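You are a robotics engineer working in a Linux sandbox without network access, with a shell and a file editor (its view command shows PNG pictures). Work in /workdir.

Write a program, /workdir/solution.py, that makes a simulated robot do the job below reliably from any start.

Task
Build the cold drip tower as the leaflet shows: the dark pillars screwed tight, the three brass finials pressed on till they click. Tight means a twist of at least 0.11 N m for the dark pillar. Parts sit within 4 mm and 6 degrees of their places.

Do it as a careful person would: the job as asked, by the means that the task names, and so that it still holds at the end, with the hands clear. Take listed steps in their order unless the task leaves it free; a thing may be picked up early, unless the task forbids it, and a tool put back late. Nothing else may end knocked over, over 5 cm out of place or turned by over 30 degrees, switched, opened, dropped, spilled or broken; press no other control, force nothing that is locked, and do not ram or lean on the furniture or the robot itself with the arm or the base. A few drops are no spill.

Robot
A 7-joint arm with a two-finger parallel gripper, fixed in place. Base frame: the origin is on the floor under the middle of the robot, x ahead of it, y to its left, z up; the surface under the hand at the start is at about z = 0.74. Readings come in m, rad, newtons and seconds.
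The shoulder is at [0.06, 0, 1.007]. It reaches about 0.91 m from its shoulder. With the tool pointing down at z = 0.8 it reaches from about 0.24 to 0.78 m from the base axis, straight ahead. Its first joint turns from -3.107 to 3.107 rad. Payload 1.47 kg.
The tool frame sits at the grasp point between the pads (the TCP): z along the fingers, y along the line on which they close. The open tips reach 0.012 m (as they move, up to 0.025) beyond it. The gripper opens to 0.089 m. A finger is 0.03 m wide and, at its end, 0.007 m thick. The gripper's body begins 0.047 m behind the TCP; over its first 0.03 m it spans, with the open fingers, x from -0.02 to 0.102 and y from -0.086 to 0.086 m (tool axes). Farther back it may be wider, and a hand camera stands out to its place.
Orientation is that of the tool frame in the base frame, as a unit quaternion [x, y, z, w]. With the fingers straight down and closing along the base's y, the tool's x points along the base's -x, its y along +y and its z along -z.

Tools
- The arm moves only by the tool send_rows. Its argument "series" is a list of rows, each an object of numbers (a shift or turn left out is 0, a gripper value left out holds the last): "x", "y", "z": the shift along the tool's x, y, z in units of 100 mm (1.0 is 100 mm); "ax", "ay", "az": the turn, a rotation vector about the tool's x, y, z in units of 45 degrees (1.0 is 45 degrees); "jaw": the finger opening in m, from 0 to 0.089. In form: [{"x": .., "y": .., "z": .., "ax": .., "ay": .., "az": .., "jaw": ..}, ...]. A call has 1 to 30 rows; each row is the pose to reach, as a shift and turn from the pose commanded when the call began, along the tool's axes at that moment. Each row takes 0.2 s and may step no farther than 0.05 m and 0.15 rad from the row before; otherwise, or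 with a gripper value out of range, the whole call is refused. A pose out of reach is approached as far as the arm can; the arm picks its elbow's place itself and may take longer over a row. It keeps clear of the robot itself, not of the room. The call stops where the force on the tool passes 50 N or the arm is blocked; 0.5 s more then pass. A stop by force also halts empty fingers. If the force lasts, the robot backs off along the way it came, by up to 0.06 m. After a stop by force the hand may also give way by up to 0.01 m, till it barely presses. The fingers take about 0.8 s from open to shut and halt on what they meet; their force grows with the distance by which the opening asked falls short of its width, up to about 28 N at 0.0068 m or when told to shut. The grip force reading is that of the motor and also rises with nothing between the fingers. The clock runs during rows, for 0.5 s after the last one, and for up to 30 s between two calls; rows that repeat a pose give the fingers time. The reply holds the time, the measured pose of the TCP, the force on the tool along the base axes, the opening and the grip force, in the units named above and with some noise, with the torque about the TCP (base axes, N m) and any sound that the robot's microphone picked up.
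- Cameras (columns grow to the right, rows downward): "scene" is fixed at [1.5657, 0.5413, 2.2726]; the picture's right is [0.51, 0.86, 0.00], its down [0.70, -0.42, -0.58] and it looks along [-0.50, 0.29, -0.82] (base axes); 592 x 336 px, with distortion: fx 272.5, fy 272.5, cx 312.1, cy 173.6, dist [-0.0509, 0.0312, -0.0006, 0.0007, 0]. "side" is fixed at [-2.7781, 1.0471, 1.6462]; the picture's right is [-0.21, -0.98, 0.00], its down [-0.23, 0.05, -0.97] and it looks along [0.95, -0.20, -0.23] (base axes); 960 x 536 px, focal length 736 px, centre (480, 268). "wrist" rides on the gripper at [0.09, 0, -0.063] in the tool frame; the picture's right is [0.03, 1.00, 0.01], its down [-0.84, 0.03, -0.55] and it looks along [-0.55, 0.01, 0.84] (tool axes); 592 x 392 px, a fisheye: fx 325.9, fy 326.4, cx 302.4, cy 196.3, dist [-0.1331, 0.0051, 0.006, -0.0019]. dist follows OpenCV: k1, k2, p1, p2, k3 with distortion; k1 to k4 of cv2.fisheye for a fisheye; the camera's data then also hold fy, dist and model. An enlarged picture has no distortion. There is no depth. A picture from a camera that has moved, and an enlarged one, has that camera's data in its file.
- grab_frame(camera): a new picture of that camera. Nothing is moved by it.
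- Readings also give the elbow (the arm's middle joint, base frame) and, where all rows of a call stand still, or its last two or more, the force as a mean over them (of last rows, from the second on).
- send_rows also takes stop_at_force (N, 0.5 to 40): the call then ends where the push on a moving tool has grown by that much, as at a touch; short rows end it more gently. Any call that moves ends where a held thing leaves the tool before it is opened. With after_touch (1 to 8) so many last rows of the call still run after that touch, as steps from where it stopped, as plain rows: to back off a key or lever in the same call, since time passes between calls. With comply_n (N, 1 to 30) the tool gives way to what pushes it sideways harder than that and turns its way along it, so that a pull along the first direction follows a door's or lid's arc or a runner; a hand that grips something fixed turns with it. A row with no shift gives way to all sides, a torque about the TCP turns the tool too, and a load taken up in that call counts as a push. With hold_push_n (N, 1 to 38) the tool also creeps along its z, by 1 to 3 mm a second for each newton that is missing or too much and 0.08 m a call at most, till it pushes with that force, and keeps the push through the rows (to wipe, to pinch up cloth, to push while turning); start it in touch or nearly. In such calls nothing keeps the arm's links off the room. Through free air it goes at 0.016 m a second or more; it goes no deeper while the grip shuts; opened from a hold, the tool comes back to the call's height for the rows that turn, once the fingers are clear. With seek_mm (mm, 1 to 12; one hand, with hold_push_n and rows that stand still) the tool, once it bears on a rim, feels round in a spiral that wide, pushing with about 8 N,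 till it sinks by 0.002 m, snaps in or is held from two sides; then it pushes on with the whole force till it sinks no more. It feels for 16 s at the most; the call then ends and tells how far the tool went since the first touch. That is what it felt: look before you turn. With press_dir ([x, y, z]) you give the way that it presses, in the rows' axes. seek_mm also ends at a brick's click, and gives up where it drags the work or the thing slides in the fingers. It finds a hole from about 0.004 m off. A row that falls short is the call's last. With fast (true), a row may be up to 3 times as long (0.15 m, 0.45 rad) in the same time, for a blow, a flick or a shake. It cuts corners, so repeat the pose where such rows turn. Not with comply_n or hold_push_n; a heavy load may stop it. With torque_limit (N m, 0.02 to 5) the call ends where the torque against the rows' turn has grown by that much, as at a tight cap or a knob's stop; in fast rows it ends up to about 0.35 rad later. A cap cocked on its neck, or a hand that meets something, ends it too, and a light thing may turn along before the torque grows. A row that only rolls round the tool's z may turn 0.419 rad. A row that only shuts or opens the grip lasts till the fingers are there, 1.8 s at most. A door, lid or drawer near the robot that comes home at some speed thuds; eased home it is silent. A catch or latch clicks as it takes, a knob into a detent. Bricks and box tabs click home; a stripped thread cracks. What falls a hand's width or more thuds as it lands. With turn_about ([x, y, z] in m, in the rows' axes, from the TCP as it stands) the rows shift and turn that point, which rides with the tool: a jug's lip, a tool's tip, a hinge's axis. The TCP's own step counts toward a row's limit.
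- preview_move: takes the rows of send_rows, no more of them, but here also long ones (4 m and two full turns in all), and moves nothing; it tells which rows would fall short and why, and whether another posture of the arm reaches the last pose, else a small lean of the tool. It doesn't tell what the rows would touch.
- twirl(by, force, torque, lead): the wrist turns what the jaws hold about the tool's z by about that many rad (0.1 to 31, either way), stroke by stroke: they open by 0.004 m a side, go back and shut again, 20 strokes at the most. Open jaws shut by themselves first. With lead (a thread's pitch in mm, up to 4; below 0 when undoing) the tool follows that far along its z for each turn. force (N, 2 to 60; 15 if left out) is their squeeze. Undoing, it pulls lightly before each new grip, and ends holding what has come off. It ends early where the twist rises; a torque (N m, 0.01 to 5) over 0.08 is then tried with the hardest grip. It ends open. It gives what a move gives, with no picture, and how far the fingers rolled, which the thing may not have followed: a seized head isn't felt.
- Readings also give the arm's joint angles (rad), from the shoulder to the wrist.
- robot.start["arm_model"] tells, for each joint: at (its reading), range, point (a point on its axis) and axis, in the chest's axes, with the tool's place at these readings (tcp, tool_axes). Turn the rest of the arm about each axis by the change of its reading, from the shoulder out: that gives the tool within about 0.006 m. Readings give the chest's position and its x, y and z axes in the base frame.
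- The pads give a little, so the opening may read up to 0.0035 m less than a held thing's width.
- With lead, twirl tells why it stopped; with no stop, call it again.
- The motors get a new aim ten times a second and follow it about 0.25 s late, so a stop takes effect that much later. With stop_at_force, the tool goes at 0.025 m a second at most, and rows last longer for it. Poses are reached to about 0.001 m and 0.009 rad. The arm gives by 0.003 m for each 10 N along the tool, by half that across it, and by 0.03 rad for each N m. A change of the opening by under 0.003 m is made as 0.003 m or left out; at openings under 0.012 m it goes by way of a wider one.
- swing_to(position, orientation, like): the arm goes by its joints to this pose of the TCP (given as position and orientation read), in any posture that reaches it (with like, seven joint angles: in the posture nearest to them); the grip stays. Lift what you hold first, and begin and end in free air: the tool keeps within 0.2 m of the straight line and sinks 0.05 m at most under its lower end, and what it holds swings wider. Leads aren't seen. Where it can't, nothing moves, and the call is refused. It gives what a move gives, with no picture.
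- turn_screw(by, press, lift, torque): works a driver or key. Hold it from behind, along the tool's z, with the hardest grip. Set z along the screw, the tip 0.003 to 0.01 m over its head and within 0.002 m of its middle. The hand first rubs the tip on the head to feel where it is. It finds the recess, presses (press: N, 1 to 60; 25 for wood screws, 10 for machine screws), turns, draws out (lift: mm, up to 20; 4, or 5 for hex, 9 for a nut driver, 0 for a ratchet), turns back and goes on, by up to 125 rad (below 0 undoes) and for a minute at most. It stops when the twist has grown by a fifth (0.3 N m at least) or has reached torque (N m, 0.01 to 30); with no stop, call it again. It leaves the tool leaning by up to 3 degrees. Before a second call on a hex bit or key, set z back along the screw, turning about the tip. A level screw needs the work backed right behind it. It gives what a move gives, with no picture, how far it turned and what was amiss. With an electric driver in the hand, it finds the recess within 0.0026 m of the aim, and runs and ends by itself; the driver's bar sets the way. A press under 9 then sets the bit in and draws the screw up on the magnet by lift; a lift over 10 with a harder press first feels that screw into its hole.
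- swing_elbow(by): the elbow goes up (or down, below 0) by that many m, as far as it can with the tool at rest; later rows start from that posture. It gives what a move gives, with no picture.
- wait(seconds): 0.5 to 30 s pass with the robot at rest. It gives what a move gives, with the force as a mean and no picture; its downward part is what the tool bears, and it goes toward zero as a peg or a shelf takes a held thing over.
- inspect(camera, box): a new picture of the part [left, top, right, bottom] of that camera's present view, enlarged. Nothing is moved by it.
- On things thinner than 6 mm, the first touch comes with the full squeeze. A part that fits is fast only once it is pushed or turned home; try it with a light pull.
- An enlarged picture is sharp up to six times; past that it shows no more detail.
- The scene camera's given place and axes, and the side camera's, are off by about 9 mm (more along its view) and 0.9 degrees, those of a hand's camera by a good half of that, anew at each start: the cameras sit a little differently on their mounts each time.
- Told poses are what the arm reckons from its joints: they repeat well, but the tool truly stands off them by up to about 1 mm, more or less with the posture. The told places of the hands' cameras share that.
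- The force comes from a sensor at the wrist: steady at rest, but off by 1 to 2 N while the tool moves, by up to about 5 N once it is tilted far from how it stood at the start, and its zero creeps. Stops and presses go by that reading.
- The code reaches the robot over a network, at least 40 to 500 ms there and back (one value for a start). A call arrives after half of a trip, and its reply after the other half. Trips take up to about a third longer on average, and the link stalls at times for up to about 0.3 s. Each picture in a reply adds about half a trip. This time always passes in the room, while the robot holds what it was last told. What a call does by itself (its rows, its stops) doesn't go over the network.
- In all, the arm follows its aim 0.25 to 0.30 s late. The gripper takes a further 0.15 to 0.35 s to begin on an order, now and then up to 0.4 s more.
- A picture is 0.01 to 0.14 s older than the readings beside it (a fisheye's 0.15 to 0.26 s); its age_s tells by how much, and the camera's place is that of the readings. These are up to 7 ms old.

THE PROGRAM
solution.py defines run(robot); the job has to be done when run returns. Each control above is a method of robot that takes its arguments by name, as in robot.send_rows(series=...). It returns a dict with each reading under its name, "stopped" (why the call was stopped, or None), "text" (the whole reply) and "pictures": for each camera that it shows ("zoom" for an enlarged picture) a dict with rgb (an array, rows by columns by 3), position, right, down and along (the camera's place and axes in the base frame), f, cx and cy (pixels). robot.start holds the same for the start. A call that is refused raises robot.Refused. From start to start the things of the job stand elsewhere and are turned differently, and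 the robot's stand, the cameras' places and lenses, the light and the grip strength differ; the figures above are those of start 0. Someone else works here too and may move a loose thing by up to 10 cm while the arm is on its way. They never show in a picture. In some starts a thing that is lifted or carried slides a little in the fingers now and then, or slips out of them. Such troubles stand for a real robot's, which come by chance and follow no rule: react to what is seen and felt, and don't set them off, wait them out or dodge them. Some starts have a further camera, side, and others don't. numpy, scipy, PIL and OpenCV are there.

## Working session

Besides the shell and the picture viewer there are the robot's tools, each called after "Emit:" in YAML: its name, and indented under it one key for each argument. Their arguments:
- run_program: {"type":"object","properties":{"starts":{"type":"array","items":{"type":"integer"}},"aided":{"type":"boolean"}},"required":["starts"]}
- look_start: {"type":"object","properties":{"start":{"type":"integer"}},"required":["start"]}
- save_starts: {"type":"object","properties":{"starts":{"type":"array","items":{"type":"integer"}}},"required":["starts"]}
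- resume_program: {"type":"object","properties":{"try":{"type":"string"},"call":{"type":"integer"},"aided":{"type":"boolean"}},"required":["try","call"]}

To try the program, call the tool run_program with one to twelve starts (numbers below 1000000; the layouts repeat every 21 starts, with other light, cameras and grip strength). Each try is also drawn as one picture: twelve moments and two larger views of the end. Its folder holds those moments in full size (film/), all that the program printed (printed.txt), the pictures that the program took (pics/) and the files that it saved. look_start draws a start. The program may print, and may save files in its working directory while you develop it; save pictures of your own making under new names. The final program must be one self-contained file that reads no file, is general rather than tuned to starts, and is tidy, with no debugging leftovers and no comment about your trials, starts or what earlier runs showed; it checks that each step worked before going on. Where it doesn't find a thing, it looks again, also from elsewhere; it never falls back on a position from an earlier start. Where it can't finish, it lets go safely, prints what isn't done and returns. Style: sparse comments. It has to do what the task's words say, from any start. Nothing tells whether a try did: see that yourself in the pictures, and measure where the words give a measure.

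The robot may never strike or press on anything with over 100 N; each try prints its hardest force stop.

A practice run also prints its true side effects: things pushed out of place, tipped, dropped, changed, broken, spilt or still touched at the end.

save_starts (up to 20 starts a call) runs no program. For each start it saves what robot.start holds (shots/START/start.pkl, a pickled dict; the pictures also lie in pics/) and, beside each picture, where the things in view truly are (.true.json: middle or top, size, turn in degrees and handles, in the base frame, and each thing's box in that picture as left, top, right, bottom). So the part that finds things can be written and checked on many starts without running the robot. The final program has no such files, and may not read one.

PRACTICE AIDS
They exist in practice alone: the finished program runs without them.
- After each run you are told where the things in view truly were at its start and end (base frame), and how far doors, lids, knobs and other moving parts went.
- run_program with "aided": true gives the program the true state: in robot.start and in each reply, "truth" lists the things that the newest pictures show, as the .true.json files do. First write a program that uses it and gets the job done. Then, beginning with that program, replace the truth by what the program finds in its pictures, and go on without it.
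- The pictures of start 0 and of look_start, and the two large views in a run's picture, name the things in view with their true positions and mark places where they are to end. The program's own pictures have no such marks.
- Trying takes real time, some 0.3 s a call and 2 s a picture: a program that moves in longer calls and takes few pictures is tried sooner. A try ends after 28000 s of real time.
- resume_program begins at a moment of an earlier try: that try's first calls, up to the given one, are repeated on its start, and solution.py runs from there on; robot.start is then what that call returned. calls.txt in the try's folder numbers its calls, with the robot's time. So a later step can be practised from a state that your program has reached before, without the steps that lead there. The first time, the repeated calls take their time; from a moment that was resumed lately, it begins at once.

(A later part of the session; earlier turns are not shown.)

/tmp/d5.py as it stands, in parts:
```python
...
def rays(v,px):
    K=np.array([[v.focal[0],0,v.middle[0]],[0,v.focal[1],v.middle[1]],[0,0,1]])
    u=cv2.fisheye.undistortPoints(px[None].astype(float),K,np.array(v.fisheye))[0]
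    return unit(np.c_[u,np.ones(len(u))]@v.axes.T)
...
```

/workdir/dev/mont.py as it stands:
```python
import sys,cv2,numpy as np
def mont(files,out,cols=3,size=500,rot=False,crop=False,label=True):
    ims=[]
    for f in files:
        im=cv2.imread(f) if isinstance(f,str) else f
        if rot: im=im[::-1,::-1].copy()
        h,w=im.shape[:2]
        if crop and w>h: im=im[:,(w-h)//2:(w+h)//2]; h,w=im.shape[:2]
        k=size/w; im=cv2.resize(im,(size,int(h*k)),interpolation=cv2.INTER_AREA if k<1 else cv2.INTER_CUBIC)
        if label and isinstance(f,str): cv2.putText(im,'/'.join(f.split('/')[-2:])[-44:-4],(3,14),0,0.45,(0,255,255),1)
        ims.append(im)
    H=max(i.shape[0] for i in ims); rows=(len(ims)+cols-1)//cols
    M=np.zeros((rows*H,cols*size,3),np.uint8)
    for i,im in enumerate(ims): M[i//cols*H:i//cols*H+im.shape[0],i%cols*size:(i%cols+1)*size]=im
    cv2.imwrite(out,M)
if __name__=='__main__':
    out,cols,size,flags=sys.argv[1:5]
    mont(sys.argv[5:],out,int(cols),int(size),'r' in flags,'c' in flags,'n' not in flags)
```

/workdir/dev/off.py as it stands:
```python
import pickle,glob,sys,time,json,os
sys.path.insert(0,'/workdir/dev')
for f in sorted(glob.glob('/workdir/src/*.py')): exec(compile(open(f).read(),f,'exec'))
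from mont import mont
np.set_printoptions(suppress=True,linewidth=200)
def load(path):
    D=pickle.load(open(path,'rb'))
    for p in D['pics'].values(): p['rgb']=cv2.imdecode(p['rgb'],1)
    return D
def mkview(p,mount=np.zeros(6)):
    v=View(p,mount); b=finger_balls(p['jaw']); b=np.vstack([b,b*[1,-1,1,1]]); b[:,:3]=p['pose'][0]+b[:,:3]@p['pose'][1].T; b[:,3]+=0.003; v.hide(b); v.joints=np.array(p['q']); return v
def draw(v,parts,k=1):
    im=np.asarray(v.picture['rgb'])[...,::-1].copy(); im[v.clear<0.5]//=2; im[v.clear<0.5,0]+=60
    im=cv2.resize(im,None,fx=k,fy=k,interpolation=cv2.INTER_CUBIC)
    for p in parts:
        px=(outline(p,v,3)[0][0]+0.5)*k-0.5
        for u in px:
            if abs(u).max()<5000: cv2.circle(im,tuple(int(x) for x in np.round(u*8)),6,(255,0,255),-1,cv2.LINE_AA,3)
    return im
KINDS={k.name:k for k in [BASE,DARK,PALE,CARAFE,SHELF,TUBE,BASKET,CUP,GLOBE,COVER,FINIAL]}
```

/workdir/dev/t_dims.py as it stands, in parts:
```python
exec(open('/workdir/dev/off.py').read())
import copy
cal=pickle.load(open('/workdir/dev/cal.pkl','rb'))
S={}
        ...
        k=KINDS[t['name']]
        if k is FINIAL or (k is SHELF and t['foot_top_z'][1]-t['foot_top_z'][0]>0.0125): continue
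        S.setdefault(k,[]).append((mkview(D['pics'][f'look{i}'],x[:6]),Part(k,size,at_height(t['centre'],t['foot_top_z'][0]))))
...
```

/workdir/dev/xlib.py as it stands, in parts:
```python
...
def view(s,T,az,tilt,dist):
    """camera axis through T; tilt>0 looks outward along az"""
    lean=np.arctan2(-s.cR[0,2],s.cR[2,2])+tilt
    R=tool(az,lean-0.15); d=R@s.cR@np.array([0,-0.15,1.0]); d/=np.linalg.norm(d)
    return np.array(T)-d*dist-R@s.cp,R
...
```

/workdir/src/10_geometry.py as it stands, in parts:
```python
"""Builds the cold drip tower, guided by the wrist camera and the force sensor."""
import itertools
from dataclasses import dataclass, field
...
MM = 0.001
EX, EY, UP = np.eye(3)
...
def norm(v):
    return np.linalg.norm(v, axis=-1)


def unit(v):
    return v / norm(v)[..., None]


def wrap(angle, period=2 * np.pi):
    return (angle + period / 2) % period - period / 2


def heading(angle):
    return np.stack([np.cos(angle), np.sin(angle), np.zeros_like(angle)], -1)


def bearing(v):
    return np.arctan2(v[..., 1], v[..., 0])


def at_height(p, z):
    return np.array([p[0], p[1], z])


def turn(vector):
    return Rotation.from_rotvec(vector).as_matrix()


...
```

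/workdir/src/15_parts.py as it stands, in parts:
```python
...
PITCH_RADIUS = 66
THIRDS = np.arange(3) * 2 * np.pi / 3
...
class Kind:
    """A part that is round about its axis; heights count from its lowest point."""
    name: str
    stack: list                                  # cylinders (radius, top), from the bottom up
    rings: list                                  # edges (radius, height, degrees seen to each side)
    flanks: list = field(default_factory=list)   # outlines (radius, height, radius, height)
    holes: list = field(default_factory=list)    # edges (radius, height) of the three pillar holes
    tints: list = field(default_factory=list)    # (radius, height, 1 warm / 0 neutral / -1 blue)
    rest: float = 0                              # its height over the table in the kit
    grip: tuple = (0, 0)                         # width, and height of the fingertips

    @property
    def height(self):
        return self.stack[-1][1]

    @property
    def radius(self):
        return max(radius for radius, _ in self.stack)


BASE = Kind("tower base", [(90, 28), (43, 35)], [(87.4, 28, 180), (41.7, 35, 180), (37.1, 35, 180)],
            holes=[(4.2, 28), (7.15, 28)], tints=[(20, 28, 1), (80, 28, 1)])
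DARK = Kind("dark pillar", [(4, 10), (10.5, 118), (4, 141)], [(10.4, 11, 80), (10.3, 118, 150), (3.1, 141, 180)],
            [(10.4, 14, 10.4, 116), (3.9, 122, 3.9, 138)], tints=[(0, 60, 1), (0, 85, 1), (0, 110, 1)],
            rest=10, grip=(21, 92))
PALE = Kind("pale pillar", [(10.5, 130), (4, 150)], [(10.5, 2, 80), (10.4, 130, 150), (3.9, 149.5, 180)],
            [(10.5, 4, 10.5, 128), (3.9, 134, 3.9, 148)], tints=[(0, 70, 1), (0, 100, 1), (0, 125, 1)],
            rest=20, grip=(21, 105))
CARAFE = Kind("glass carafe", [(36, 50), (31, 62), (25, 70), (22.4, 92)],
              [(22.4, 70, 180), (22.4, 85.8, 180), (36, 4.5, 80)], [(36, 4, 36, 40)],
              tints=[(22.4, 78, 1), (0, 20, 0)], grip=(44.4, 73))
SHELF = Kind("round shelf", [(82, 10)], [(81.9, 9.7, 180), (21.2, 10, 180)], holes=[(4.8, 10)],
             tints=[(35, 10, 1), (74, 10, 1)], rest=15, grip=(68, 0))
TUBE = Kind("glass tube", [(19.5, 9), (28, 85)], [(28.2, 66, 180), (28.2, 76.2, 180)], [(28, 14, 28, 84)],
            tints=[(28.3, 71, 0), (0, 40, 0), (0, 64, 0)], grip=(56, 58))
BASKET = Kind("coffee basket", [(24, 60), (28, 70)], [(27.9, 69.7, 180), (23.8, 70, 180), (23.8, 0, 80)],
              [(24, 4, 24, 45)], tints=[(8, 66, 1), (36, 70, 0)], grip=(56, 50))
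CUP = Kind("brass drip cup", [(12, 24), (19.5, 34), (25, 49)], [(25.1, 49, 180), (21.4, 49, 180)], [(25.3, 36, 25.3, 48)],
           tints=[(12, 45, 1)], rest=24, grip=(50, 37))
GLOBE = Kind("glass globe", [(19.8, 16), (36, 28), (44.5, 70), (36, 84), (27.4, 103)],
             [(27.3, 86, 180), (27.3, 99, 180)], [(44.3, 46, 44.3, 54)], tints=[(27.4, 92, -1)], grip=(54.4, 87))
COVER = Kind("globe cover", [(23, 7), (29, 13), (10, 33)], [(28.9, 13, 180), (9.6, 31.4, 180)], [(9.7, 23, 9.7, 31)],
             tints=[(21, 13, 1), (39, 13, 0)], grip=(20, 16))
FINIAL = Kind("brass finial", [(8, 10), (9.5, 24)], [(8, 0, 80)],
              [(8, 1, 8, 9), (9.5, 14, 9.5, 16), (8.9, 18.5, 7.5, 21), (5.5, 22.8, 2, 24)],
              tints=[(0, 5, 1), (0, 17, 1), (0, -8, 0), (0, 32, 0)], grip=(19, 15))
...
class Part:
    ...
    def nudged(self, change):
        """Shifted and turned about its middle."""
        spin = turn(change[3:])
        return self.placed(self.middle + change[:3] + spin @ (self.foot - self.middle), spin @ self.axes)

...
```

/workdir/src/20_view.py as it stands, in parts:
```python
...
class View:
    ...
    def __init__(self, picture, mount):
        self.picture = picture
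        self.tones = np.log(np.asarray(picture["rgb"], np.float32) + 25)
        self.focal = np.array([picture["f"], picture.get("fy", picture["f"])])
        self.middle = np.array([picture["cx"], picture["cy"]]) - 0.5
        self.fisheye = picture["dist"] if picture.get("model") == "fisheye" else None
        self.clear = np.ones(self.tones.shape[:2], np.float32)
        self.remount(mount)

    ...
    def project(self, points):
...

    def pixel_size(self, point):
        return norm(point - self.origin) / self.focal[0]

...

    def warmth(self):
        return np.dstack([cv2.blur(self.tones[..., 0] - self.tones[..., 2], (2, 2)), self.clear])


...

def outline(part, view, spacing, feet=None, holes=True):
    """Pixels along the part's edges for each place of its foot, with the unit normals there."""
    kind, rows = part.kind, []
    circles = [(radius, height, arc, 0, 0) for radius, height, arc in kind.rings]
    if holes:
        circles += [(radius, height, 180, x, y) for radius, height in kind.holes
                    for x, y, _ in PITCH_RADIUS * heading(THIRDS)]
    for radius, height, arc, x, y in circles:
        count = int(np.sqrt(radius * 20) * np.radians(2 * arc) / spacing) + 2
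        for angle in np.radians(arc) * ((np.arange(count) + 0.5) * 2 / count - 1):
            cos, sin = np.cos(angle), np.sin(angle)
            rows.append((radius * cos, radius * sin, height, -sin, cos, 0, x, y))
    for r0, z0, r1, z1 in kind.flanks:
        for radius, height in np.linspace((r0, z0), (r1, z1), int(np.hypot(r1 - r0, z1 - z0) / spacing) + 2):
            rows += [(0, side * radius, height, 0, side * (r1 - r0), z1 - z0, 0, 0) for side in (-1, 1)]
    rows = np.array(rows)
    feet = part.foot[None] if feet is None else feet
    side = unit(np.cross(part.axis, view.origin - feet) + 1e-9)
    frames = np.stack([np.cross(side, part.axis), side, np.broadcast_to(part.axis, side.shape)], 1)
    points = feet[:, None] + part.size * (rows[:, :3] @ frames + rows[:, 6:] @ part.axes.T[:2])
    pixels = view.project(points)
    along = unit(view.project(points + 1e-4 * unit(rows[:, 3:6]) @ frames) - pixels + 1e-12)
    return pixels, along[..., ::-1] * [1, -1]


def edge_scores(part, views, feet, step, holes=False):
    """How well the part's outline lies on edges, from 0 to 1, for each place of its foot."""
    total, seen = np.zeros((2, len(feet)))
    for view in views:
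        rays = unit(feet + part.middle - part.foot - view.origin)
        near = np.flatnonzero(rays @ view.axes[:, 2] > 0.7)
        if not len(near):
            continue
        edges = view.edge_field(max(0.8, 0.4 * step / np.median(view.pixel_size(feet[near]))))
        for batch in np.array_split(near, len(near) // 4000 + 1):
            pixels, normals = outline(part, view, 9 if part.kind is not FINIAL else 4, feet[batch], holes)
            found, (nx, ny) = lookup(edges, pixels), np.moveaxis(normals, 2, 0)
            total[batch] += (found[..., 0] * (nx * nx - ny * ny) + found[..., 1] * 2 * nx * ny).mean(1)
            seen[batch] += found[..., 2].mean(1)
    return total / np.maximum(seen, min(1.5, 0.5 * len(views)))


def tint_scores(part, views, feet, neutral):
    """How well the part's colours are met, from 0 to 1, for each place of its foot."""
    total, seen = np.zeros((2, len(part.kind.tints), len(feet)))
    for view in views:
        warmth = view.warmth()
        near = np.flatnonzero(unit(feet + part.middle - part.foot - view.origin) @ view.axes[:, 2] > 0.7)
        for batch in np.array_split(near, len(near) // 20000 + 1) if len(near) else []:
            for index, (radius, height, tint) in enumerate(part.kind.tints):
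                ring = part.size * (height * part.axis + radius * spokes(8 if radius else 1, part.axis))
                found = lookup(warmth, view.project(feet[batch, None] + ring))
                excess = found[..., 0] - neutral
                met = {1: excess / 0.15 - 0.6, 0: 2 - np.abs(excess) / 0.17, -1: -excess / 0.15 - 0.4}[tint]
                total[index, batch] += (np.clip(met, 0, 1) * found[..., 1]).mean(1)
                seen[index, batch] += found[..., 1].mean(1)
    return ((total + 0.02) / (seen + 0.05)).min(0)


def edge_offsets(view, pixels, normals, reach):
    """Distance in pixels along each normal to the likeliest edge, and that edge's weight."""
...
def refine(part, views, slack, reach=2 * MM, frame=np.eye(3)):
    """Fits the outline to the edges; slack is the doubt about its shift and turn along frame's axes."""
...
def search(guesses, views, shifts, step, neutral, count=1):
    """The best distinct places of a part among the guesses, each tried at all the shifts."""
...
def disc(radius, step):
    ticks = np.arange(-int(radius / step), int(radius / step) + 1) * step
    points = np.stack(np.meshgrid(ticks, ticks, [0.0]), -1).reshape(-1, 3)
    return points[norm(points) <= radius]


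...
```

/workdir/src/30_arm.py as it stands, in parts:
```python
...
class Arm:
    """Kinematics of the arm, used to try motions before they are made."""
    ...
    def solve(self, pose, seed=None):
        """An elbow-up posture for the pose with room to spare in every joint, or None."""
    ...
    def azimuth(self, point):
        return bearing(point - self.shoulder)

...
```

View /tmp/a.png

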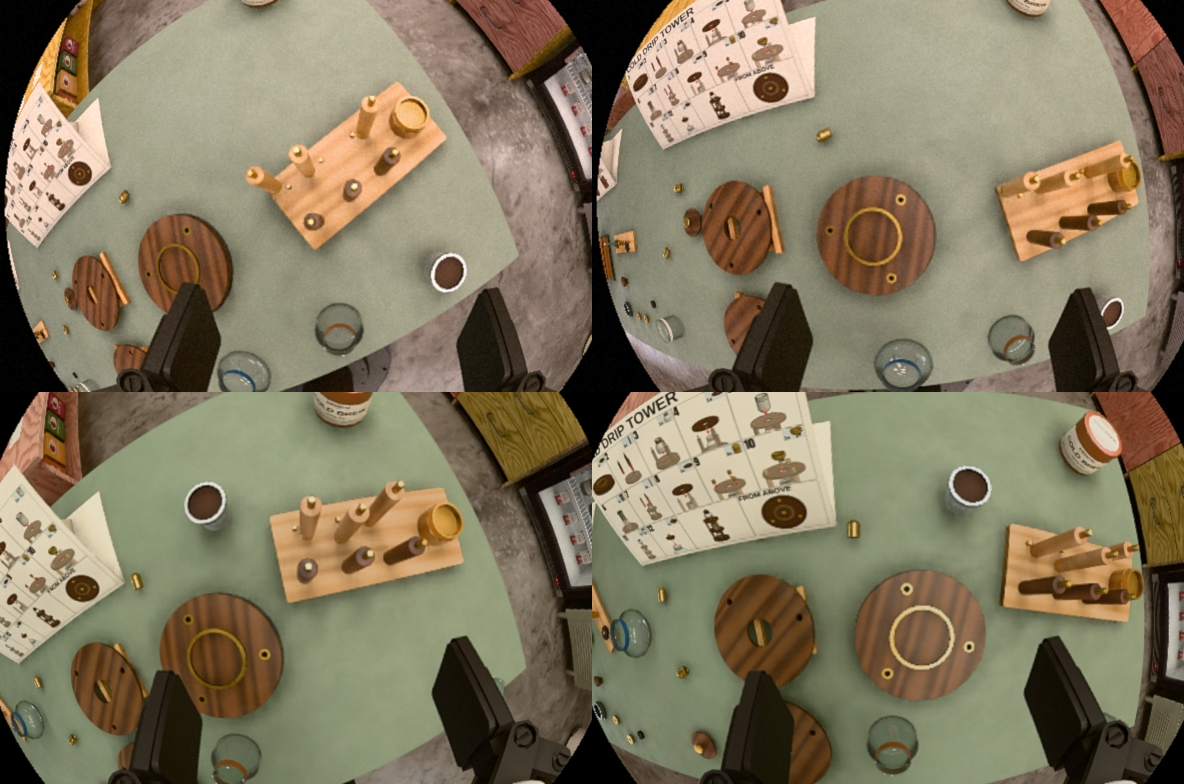

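```bash
cd /workdir && python3 - <<'E'
s=open('src/15_parts.py').read()
s=s.replace("""    holes: list =""","""    domes: list = field(default_factory=list)    # outlines of balls (radius, height, from and to degrees)
    holes: list =""")
s=s.replace("[(44.3, 46, 44.3, 54)], tints=[(27.4, 92, -1)]","domes=[(44.4, 50, 60, 180)], tints=[(27.4, 92, 0), (20, 50, 0)]")
s=s.replace("""[(8, 1, 8, 9), (9.5, 14, 9.5, 16), (8.9, 18.5, 7.5, 21), (5.5, 22.8, 2, 24)],""","""[(8, 1, 8, 9)], [(9.5, 14.5, 0, 110)],""")
s=s.replace("tints=[(12, 45, 1)]","tints=[(12, 45, 1), (23, 49, 1), (32, -4, 1)]")
open('src/15_parts.py','w').write(s)
s=open('src/20_view.py').read()
a=s.index("def outline"); b=s.index("def edge_scores")
s=s[:a]+'''def arc(radius, first, last, spacing):
    count = int(np.sqrt(radius * 20) * np.radians(last - first) / spacing) + 1
    angles = np.radians(first + (last - first) * (np.arange(count) + 0.5) / count)
    return [(np.cos(angle), side * np.sin(angle)) for angle in angles for side in (-1, 1)]


@functools.cache
def edge_points(kind, spacing, holes):
    """Places and directions of the edges: away, sideways, along the axis, across the ray, along x and y."""
    circles = [(*ring, 0, 0) for ring in kind.rings]
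    circles += [(*hole, 180, x, y) for hole in kind.holes if holes for x, y, _ in PITCH_RADIUS * heading(THIRDS)]
    rows = [[(radius * cos, radius * sin, height, 0, x, y), (-sin, cos, 0, 0, 0, 0)]
            for radius, height, seen, x, y in circles for cos, sin in arc(radius, 0, seen, spacing)]
    rows += [[(0, radius * sin, height, radius * cos, 0, 0), (0, cos, 0, -sin, 0, 0)]
             for radius, height, first, last in kind.domes for cos, sin in arc(radius, first, last, spacing)]
    for r0, z0, r1, z1 in kind.flanks:
        for radius, height in np.linspace((r0, z0), (r1, z1), int((z1 - z0) / spacing) + 2):
            rows += [[(0, side * radius, height, 0, 0, 0), (0, side * (r1 - r0), z1 - z0, 0, 0, 0)] for side in (-1, 1)]
    return np.moveaxis(np.array(rows), 1, 0)


def outline(part, view, spacing, feet=None, holes=True):
    """Pixels along the part's edges for each place of its foot, with the unit normals there."""
    places, directions = edge_points(part.kind, spacing, holes)
    feet = part.foot[None] if feet is None else feet
    ray = unit(view.origin - feet - part.middle + part.foot)
    side = unit(np.cross(part.axis, ray) + 1e-9)
    frames = np.stack(np.broadcast_arrays(np.cross(side, part.axis), side, part.axis, np.cross(ray, side),
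                                          *part.axes.T[:2]), 1)
    points = feet[:, None] + part.size * places @ frames
    pixels = view.project(points)
    along = unit(view.project(points + 1e-4 * unit(directions) @ frames) - pixels + 1e-12)
    return pixels, along[..., ::-1] * [1, -1]


'''+s[b:]
s=s.replace("met = {1: excess / 0.15 - 0.6, 0: 2 - np.abs(excess) / 0.17, -1: -excess / 0.15 - 0.4}[tint]","met = excess / 0.15 - 0.6 if tint else 2 - excess / 0.17")
open('src/20_view.py','w').write(s)
s=open('src/10_geometry.py').read().replace("import itertools","import functools\nimport itertools"); open('src/10_geometry.py','w').write(s)
E
cat > /tmp/d6.py <<'E'
exec(open('/workdir/dev/off.py').read())
cal=pickle.load(open('/workdir/dev/cal.pkl','rb')); ims=[]; im2=[]
def crop(v,f,k=1.0,z=2):
    im=draw(v,[f],z); u=v.project(f.middle)*z; h=int(k*max(f.kind.height,2*f.kind.radius)*f.size/v.pixel_size(f.middle)*z)
    return cv2.getRectSubPix(im,(2*h,2*h),tuple(u))
for path,x in list(cal.items())[5:10]:
    D=load(path); T=D['start']['truth']; size=x[9]/66; tz=x[8]-28*size
    for i,t in enumerate(T):
        if f'look{i}' not in D['pics']: continue
        v=mkview(D['pics'][f'look{i}'],x[:6]); k=KINDS[t['name']]
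        if k is GLOBE:
            f=refine(Part(k,size,at_height(t['centre'],tz)),[v],[0.003,0.003,0.0003,0.002,0.002,0]); im2.append(crop(v,f,0.7,1))
        elif k is FINIAL:
            G=[Part(k,size,at_height(t['centre'],tz+8*size),turn(a*UP)@turn(1.5*EY)) for a in np.arange(24)*np.pi/12]
            f=search(G,[v],disc(0.02,0.001),0.0015,0.1)[0]; f=refine(f,[v],[0.003,0.003,0.0003,0.002,0.002,0.2]); ims.append(crop(v,f,0.8,2))
        else: continue
        print(k.name,round(f.score,2),np.round((f.middle-t['centre'])*1e3,1))
mont(ims[:5]+im2,'/tmp/a.png',5,300)
E
python3 /tmp/d6.py
```

```text
glass globe 0.78 [-0.6  0.2 -0.2]
brass finial 0.8 [-1.2  3.2 -1.4]
glass globe 0.85 [-1.3 -1.2 -0.4]
brass finial 0.72 [-1.3 -0.8 -0.4]
glass globe 0.96 [ 0.3  0.7 -0.1]
brass finial 0.77 [ 0.   1.7 -0.8]
glass globe 0.96 [ 0.4  1.2 -1. ]
brass finial 0.76 [ 0.3  0.8 -1.2]
glass globe 0.93 [-0.9 -0.6 -0.7]
brass finial 0.65 [ 0.4  2.7 -0.8]
```

View /tmp/a.png

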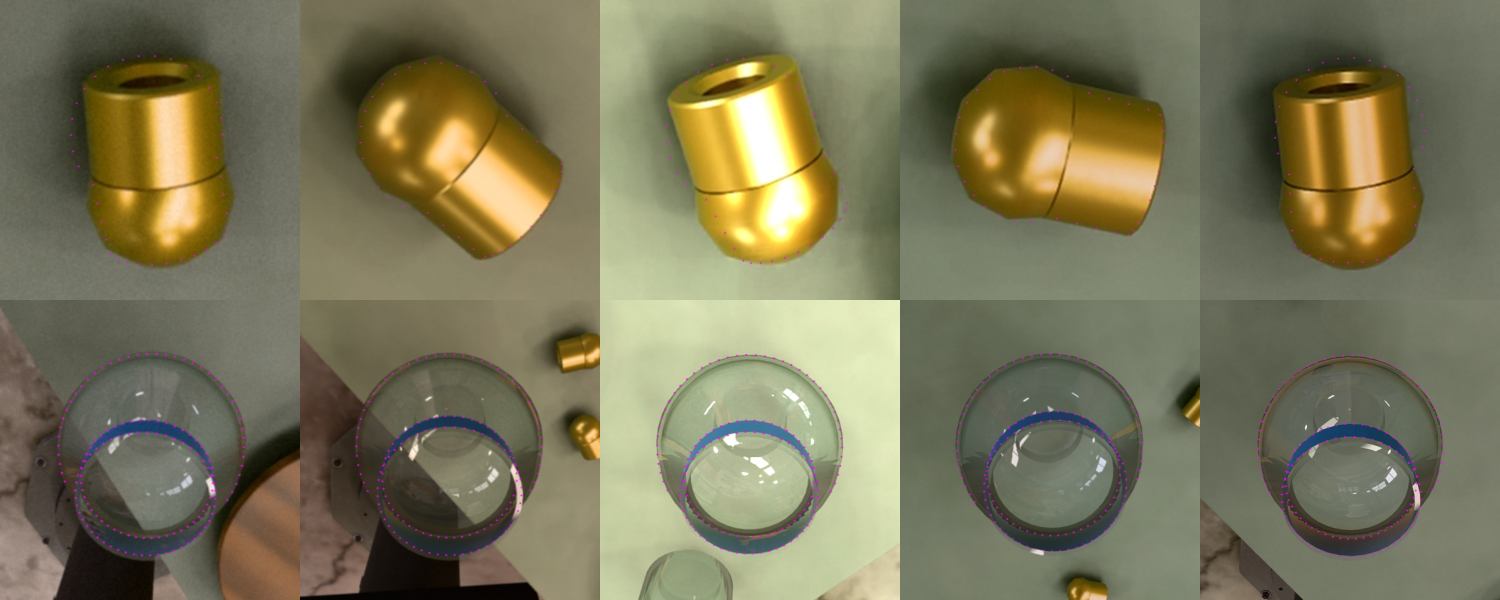

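```bash
cd /workdir && cat > /tmp/d7.py <<'E'
exec(open('/workdir/dev/off.py').read())
cal=pickle.load(open('/workdir/dev/cal.pkl','rb')); L=[]
def crop(v,f,k=1.0,z=2):
    im=draw(v,[f],z); u=v.project(f.middle)*z; h=int(k*max(f.kind.height,2*f.kind.radius)*f.size/v.pixel_size(f.middle)*z)
    return cv2.getRectSubPix(im,(2*h,2*h),tuple(u))
for path,x in cal.items():
    D=load(path); T=D['start']['truth']; size=x[9]/66; tz=T[0]['foot_top_z'][0]
    for i,t in enumerate(T):
        if t['name']=='brass finial' and f'look{i}' in D['pics']: L.append((mkview(D['pics'][f'look{i}'],x[:6]),size,at_height(t['centre'],tz),t))
print([np.round(np.array(l[3]['size'])/l[1],1).tolist() for l in L[:8]])
def mk(p): return Kind('f',[(7.5,11),(8.3,23)],[(p[0],0,80),(p[0],p[1],80)],[(p[0],1,p[0],10)],[(p[2],p[3],0,110)],tints=[(0,5,1),(0,17,1)])
p=np.array([7.4,11.5,8.2,14.5]); F=[]
for v,size,c,t in L:
    G=[Part(mk(p),size,c+7.4*size*UP,turn(a*UP)@turn(1.5*EY)) for a in np.arange(24)*np.pi/12]
    F.append(search(G,[v],disc(0.02,0.001),0.0015,0.1)[0])
for it in range(5):
    H=np.eye(4)*0.01; g=np.zeros(4)
    for j,(v,size,c,t) in enumerate(L):
        F[j].kind=mk(p); f=F[j]=refine(F[j],[v],[0.003,0.003,0.00001,0.0001,0.0001,0.2],0.001)
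        (px,),(nm,)=outline(f,v,2); ps=v.pixel_size(f.middle)*1e3; m,w,_=edge_offsets(v,px,nm,0.6/ps); m=m*ps
        J=[((outline(Part(mk(p+d),size,f.foot,f.axes),v,2)[0][0]-px)*nm).sum(1)*1e5*ps for d in np.eye(4)*1e-5]+[((outline(f.nudged(d),v,2)[0][0]-px)*nm).sum(1)*1e3*ps for d in np.eye(6)[[0,1,5]]*1e-6]
        J=np.array(J).T; w=w/(1+(m/0.3)**2); A=(J.T*w)@J; b=(J.T*w)@m; Ai=np.linalg.inv(A[4:,4:]); H+=A[:4,:4]-A[:4,4:]@Ai@A[4:,:4]; g+=b[:4]-A[:4,4:]@Ai@b[4:]
    p+=np.linalg.solve(H,g); print(p.round(2),np.round([f.score for f in F],2))
print(np.round([(f.middle-l[3]['centre'])@f.axes*1e3 for f,l in zip(F,L)],1).T)
mont([crop(l[0],f,0.8,1) for f,l in zip(F,L)][:12],'/tmp/a.png',6,200)
E
python3 /tmp/d7.py
```

```text
[[19.6, 19.6, 24.2], [19.4, 19.4, 23.7], [18.6, 18.6, 23.6], [18.9, 18.9, 24.1], [19.2, 19.2, 24.1], [19.4, 19.4, 24.2], [18.6, 18.6, 24.1], [19.4, 19.4, 23.7]]
[ 7.38 11.48  8.16 14.48] [0.65 0.67 0.83 0.89 0.77 0.67 0.73 0.68 0.76 0.68 0.86]
[ 7.38 11.47  8.09 14.51] [0.66 0.66 0.9  0.88 0.78 0.65 0.71 0.68 0.75 0.74 0.85]
[ 7.36 11.46  8.03 14.54] [0.67 0.66 0.89 0.87 0.79 0.78 0.7  0.63 0.76 0.74 0.89]
[ 7.35 11.45  7.98 14.55] [0.7  0.68 0.86 0.84 0.78 0.79 0.71 0.57 0.78 0.72 0.88]
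[ 7.33 11.43  7.93 14.58] [0.7  0.68 0.86 0.85 0.78 0.8  0.72 0.56 0.76 0.74 0.89]
[[ 1.1  0.4  1.6  1.1  1.4  1.7  1.1  0.7  1.3  0.6  1.1]
 [-2.9 -0.9  1.7 -1.6  0.9  1.   2.7  1.4  0.7  2.1  0.9]
 [-1.4  0.9 -0.7 -0.7 -1.4  2.1 -1.5  4.7 -0.4  2.8 -0.4]]
```

View /tmp/a.png

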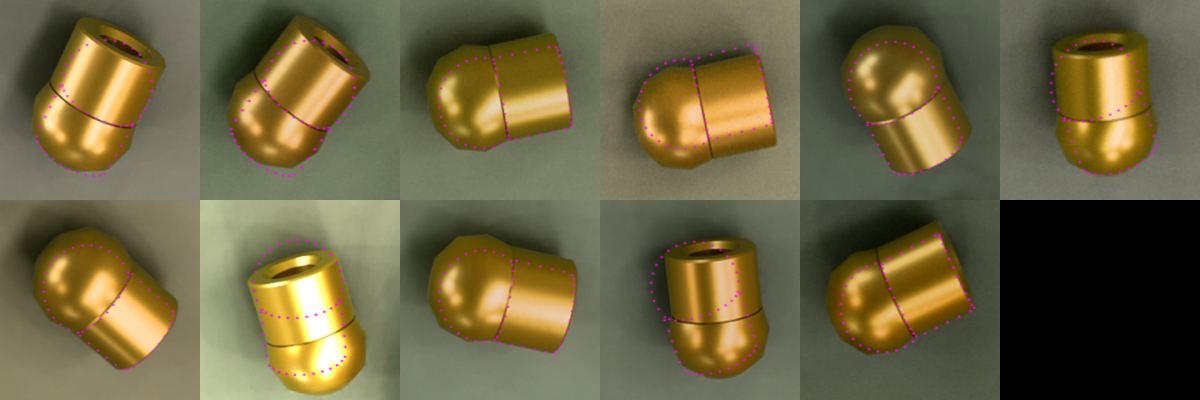

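```bash
cd /workdir && python3 - <<'E'
s=open('src/20_view.py').read()
s=s.replace('''    def warmth(self):
        return np.dstack([cv2.blur(self.tones[..., 0] - self.tones[..., 2], (2, 2)), self.clear])
''','''    def silhouettes(self, point, neutral):
        """The same view with nothing in it but the shapes of brass things, free of reflections."""
        width = int(2 * MM / self.pixel_size(point)) * 2 + 1
        brass = np.clip(cv2.GaussianBlur(self.warmth, (0, 0), 0.7) - neutral, 0.25, 0.8)
        brass = cv2.morphologyEx(brass, cv2.MORPH_CLOSE, cv2.getStructuringElement(cv2.MORPH_ELLIPSE, (width, width)))
        view = copy.copy(self)
        view.tones = np.dstack([brass] * 3)
        return view
''')
s=s.replace("        self.focal =","        self.warmth = self.tones[..., 0] - self.tones[..., 2]\n        self.focal =")
s=s.replace("warmth = view.warmth()","warmth = np.dstack([view.warmth, view.clear])")
s=s.replace("""    frames = np.stack(np.broadcast_arrays(np.cross(side, part.axis), side, part.axis, np.cross(ray, side),
                                          *part.axes.T[:2]), 1)""","""    front = np.cross(side, part.axis) * np.sign(ray @ part.axis)[:, None]
    frames = np.stack(np.broadcast_arrays(front, side, part.axis, np.cross(ray, side), *part.axes.T[:2]), 1)""").replace("edges: away, sideways","edges: to the front, sideways")
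open('src/20_view.py','w').write(s)
s=open('src/10_geometry.py').read().replace("import functools","import copy\nimport functools"); open('src/10_geometry.py','w').write(s)
s=open('/tmp/d7.py').read()
s=s.replace("L.append((mkview(D['pics'][f'look{i}'],x[:6]),","v=mkview(D['pics'][f'look{i}'],x[:6]); L.append((v.silhouettes(np.array(t['centre']),np.median(v.warmth)),")
s=s.replace("[(p[0],0,80),(p[0],p[1],80)]","[(p[1],0,70)]").replace("[7.4,11.5,8.2,14.5]","[8.5,8.3,9.5,14.5]").replace("7.4*size","8.5*size")
open('/tmp/d7.py','w').write(s)
E
python3 /tmp/d7.py
```

```text
[[19.6, 19.6, 24.2], [19.4, 19.4, 23.7], [18.6, 18.6, 23.6], [18.9, 18.9, 24.1], [19.2, 19.2, 24.1], [19.4, 19.4, 24.2], [18.6, 18.6, 24.1], [19.4, 19.4, 23.7]]
[ 8.35  7.89  9.21 15.28] [0.64 0.89 0.93 0.77 0.93 0.89 0.88 0.55 0.92 0.89 0.89]
[ 8.32  7.97  9.1  15.43] [0.93 1.   1.   1.   1.   1.   0.97 0.64 1.   1.   1.  ]
[ 8.32  7.96  9.07 15.48] [0.96 1.   1.   1.   1.   1.   0.97 0.65 0.98 1.   1.  ]
[ 8.32  7.97  9.06 15.5 ] [0.96 1.   1.   1.   1.   1.   0.97 0.63 0.98 1.   1.  ]
[ 8.31  7.97  9.06 15.51] [0.96 1.   1.   1.   1.   1.   0.97 0.65 0.98 1.   1.  ]
[[ 0.1 -0.7  0.5  0.   0.3  0.3 -0.1 -0.5  0.2 -0.6  0. ]
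 [ 1.8 -0.6  0.   0.6 -0.3 -0.6  1.4  0.2 -1.   0.  -1. ]
 [ 1.2 -0.9 -0.7 -1.  -0.4 -1.5 -0.6  2.   0.  -0.7 -0.8]]
```

View /tmp/a.png

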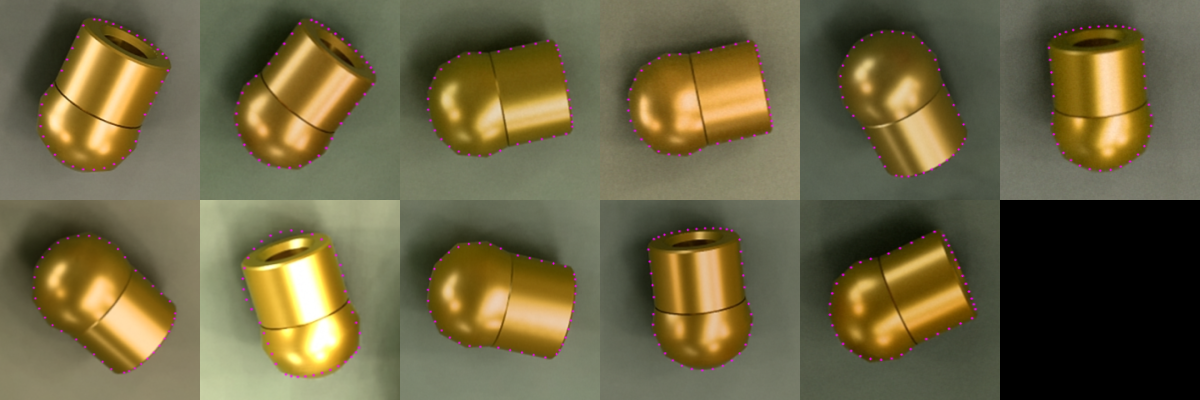

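```bash
cd /workdir && python3 - <<'E'
s=open('src/20_view.py').read()
s=s.replace('''        brass = np.clip(cv2.GaussianBlur(self.warmth, (0, 0), 0.7) - neutral, 0.25, 0.8)
''','''        glare = (self.picture["rgb"][..., 0] > 248).astype(np.float32)
        glare *= cv2.blur(glare, (12 * width, 12 * width)) < 0.3
        brass = np.clip(cv2.GaussianBlur(self.warmth + 0.8 * glare, (0, 0), 0.7) - neutral, 0.25, 0.8)
''')
s=s.replace('''    def pixel_size(''','''    def rays(self, pixels):
        flat = cv2.fisheye.undistortPoints(((pixels - self.middle) / self.focal)[None], np.eye(3), np.array(self.fisheye))
        return unit(np.c_[flat[0], np.ones(len(pixels))] @ self.axes.T)

    def pixel_size(''')
open('src/20_view.py','w').write(s)
s=open('src/15_parts.py').read()
s=s.replace('[(8, 10), (9.5, 24)], [(8, 0, 80)]','[(8.3, 11), (9.2, 24)], [(8, 0, 70)]').replace("[(8, 1, 8, 9)], [(9.5, 14.5, 0, 110)]","[(8.3, 1, 8.3, 10)], [(9.05, 15.4, 0, 110)]")
open('src/15_parts.py','w').write(s)
E
python3 /tmp/d7.py | tail -4
cat > dev/t_find.py <<'E'
exec(open('/workdir/dev/off.py').read())
cal=pickle.load(open('/workdir/dev/cal.pkl','rb'))
for path,x in cal.items():
    D=load(path); T=D['start']['truth']; size=x[9]/66; arm=Arm(D['start']); tz=x[8]-28*size
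    sv=[mkview(p,x[:6]) for n,p in D['pics'].items() if n.startswith('sv')]
    az=arm.azimuth(x[6:9]); g=disc(0.9,0.003); g=g[(norm(g)>0.2)&(abs(wrap(bearing(g)-az-0.15))<1.25)]+at_height(arm.shoulder,0)
    w=[v.warmth[150:300,200:400] for v in sv]; neutral=np.percentile(w,25); out=[]; t0=time.time(); known=[Part(BASE,size,at_height(x[6:9],tz))]
    for k,n in [(SHELF,2),(BASKET,1),(COVER,1),(GLOBE,1),(CARAFE,1),(CUP,1),(TUBE,1),(DARK,3),(PALE,3),(FINIAL,3)]:
        G=[Part(k,size,(tz+k.rest*size)*UP)]; V=sv
        if k is FINIAL: G=[Part(k,size,(tz+8.3*size)*UP-12*size*heading(a),turn(a*UP)@turn(1.5*EY)) for a in np.arange(16)*np.pi/8]; V=[v.silhouettes(v.origin-0.5*UP,neutral) for v in sv]
        gg=g
        for o in known: gg=gg[norm((gg-o.middle)[:,:2])>0.85*size*(o.kind.radius+k.radius)]
        F=search(G,V,gg,0.004,neutral,n+4); C=np.array([t['centre'] for t in T if t['name']==k.name]+[[9,9,9]]); R=[]
        for f in F:
            vs=sorted(V,key=lambda v:norm(v.origin-f.middle))[:3]
            t=0.08 if k is SHELF else 0.003
            r=refine(f,vs,[0.003,0.003,0.005 if k is SHELF else 0.001,t,t,0.2*(k is FINIAL)],0.003); r.s0=f.score; r.s1=r.score; r.score=edge_scores(r,V,r.foot[None],0.002)[0]*min(1,tint_scores(r,V,r.foot[None],neutral)[0]/0.7); R.append(r)
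        R.sort(key=lambda r:-r.score); known+=R[:n]
        out.append(k.name.split()[-1]+' '+' '.join('%d%s'%(f.score*100,'*' if norm((C-f.middle)[:,:2]).min()<0.008 else '') for f in R[:n+1]))
    print(path[-16:-9],round(time.time()-t0),' | '.join(out))
E
python3 dev/t_find.py
```

```text
[ 8.31  7.99  9.06 15.48] [0.96 1.   1.   1.   1.   1.   1.   0.65 0.98 1.   1.  ]
[[ 0.1 -0.7  0.5  0.1  0.3  0.3 -0.1 -0.5  0.2 -0.6  0. ]
 [ 1.8 -0.6  0.   0.6 -0.3 -0.6  1.4  0.2 -1.   0.  -1. ]
 [ 1.2 -0.9 -0.7 -0.9 -0.4 -1.5 -0.5  2.   0.  -0.7 -0.8]]
start13 20 shelf 77* 75* 15 | basket 60* 30 | cover 75* 37 | globe 76* 25 | carafe 45* 15 | cup 63* 16 | tube 50* 24 | pillar 85* 77* 75* 49 | pillar 65* 61* 59* 30 | finial 80 76 62* 49
start18 20 shelf 84* 77* 29 | basket 71* 41 | cover 60* 36 | globe 71* 29 | carafe 65* 19 | cup 67* 34 | tube 50* 29 | pillar 75* 74* 68* 48 | pillar 58* 54* 44* 33 | finial 75 74* 68 64
_start2 21 shelf 77* 74* 10 | basket 74* 38 | cover 73* 34 | globe 68* 29 | carafe 60* 40 | cup 55* 21 | tube 40* 25 | pillar 79* 74* 72* 51 | pillar 67* 59* 58* 29 | finial 61* 59 53 42
start20 22 shelf 76* 71* 17 | basket 73* 34 | cover 62* 39 | globe 75* 34 | carafe 61* 14 | cup 56* 21 | tube 53* 32 | pillar 77* 74* 73* 52 | pillar 62* 57* 51* 32 | finial 71 66* 60 57
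start25 22 shelf 83* 77* 18 | basket 75* 29 | cover 73* 26 | globe 79* 26 | carafe 62* 17 | cup 60* 22 | tube 44* 21 | pillar 77* 76* 73* 52 | pillar 61* 61* 57* 33 | finial 79 74* 73 51
start29 22 shelf 73* 72* 16 | basket 62* 34 | cover 69* 29 | globe 66* 31 | carafe 59* 36 | cup 63* 19 | tube 52* 24 | pillar 74* 69* 62* 55 | pillar 64* 63* 58* 27 | finial 81 80* 79 51
_start3 21 shelf 80* 75* 17 | basket 73* 41 | cover 72* 33 | globe 65* 27 | carafe 60* 29 | cup 64* 23 | tube 53* 22 | pillar 76* 67* 64* 54 | pillar 73* 60* 57* 31 | finial 81* 69 61 57
start30 24 shelf 83* 80* 11 | basket 56* 41 | cover 73* 36 | globe 68* 25 | carafe 40* 20 | cup 35* 30 | tube 48* 22 | pillar 66* 56* 55* 51 | pillar 52* 47* 47* 26 | finial 79 77 53* 29
start35 20 shelf 83* 78* 12 | basket 65* 32 | cover 73* 37 | globe 73* 31 | carafe 79* 22 | cup 65* 19 | tube 55* 21 | pillar 76* 74* 73* 51 | pillar 66* 62* 62* 34 | finial 71* 66 64 60
_start6 22 shelf 84* 76* 13 | basket 68* 32 | cover 71* 39 | globe 68* 28 | carafe 70* 21 | cup 61* 25 | tube 55* 30 | pillar 78* 75* 73* 59 | pillar 68* 64* 63* 35 | finial 79 78* 71 71
_start7 21 shelf 76* 73* 13 | basket 66* 38 | cover 71* 30 | globe 61* 36 | carafe 46* 24 | cup 60* 22 | tube 46* 26 | pillar 75* 71* 70* 54 | pillar 63* 59* 59* 31 | finial 77* 76 68 67
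```

```bash
cd /workdir && cat >> /tmp/d7.py <<'E'
ims=[]
for j in (0,7):
    v=L[j][0]; u=v.project(F[j].middle); 
    ims+=[cv2.getRectSubPix(x,(260,260),tuple(u)) for x in (v.picture['rgb'][...,::-1].copy(),(v.tones*300).astype(np.uint8),np.dstack([(v.warmth*150).clip(0,255).astype(np.uint8)]*3))]
mont(ims,'/tmp/a.png',6,200)
E
python3 /tmp/d7.py >/dev/null
```

```text
(no output)
```

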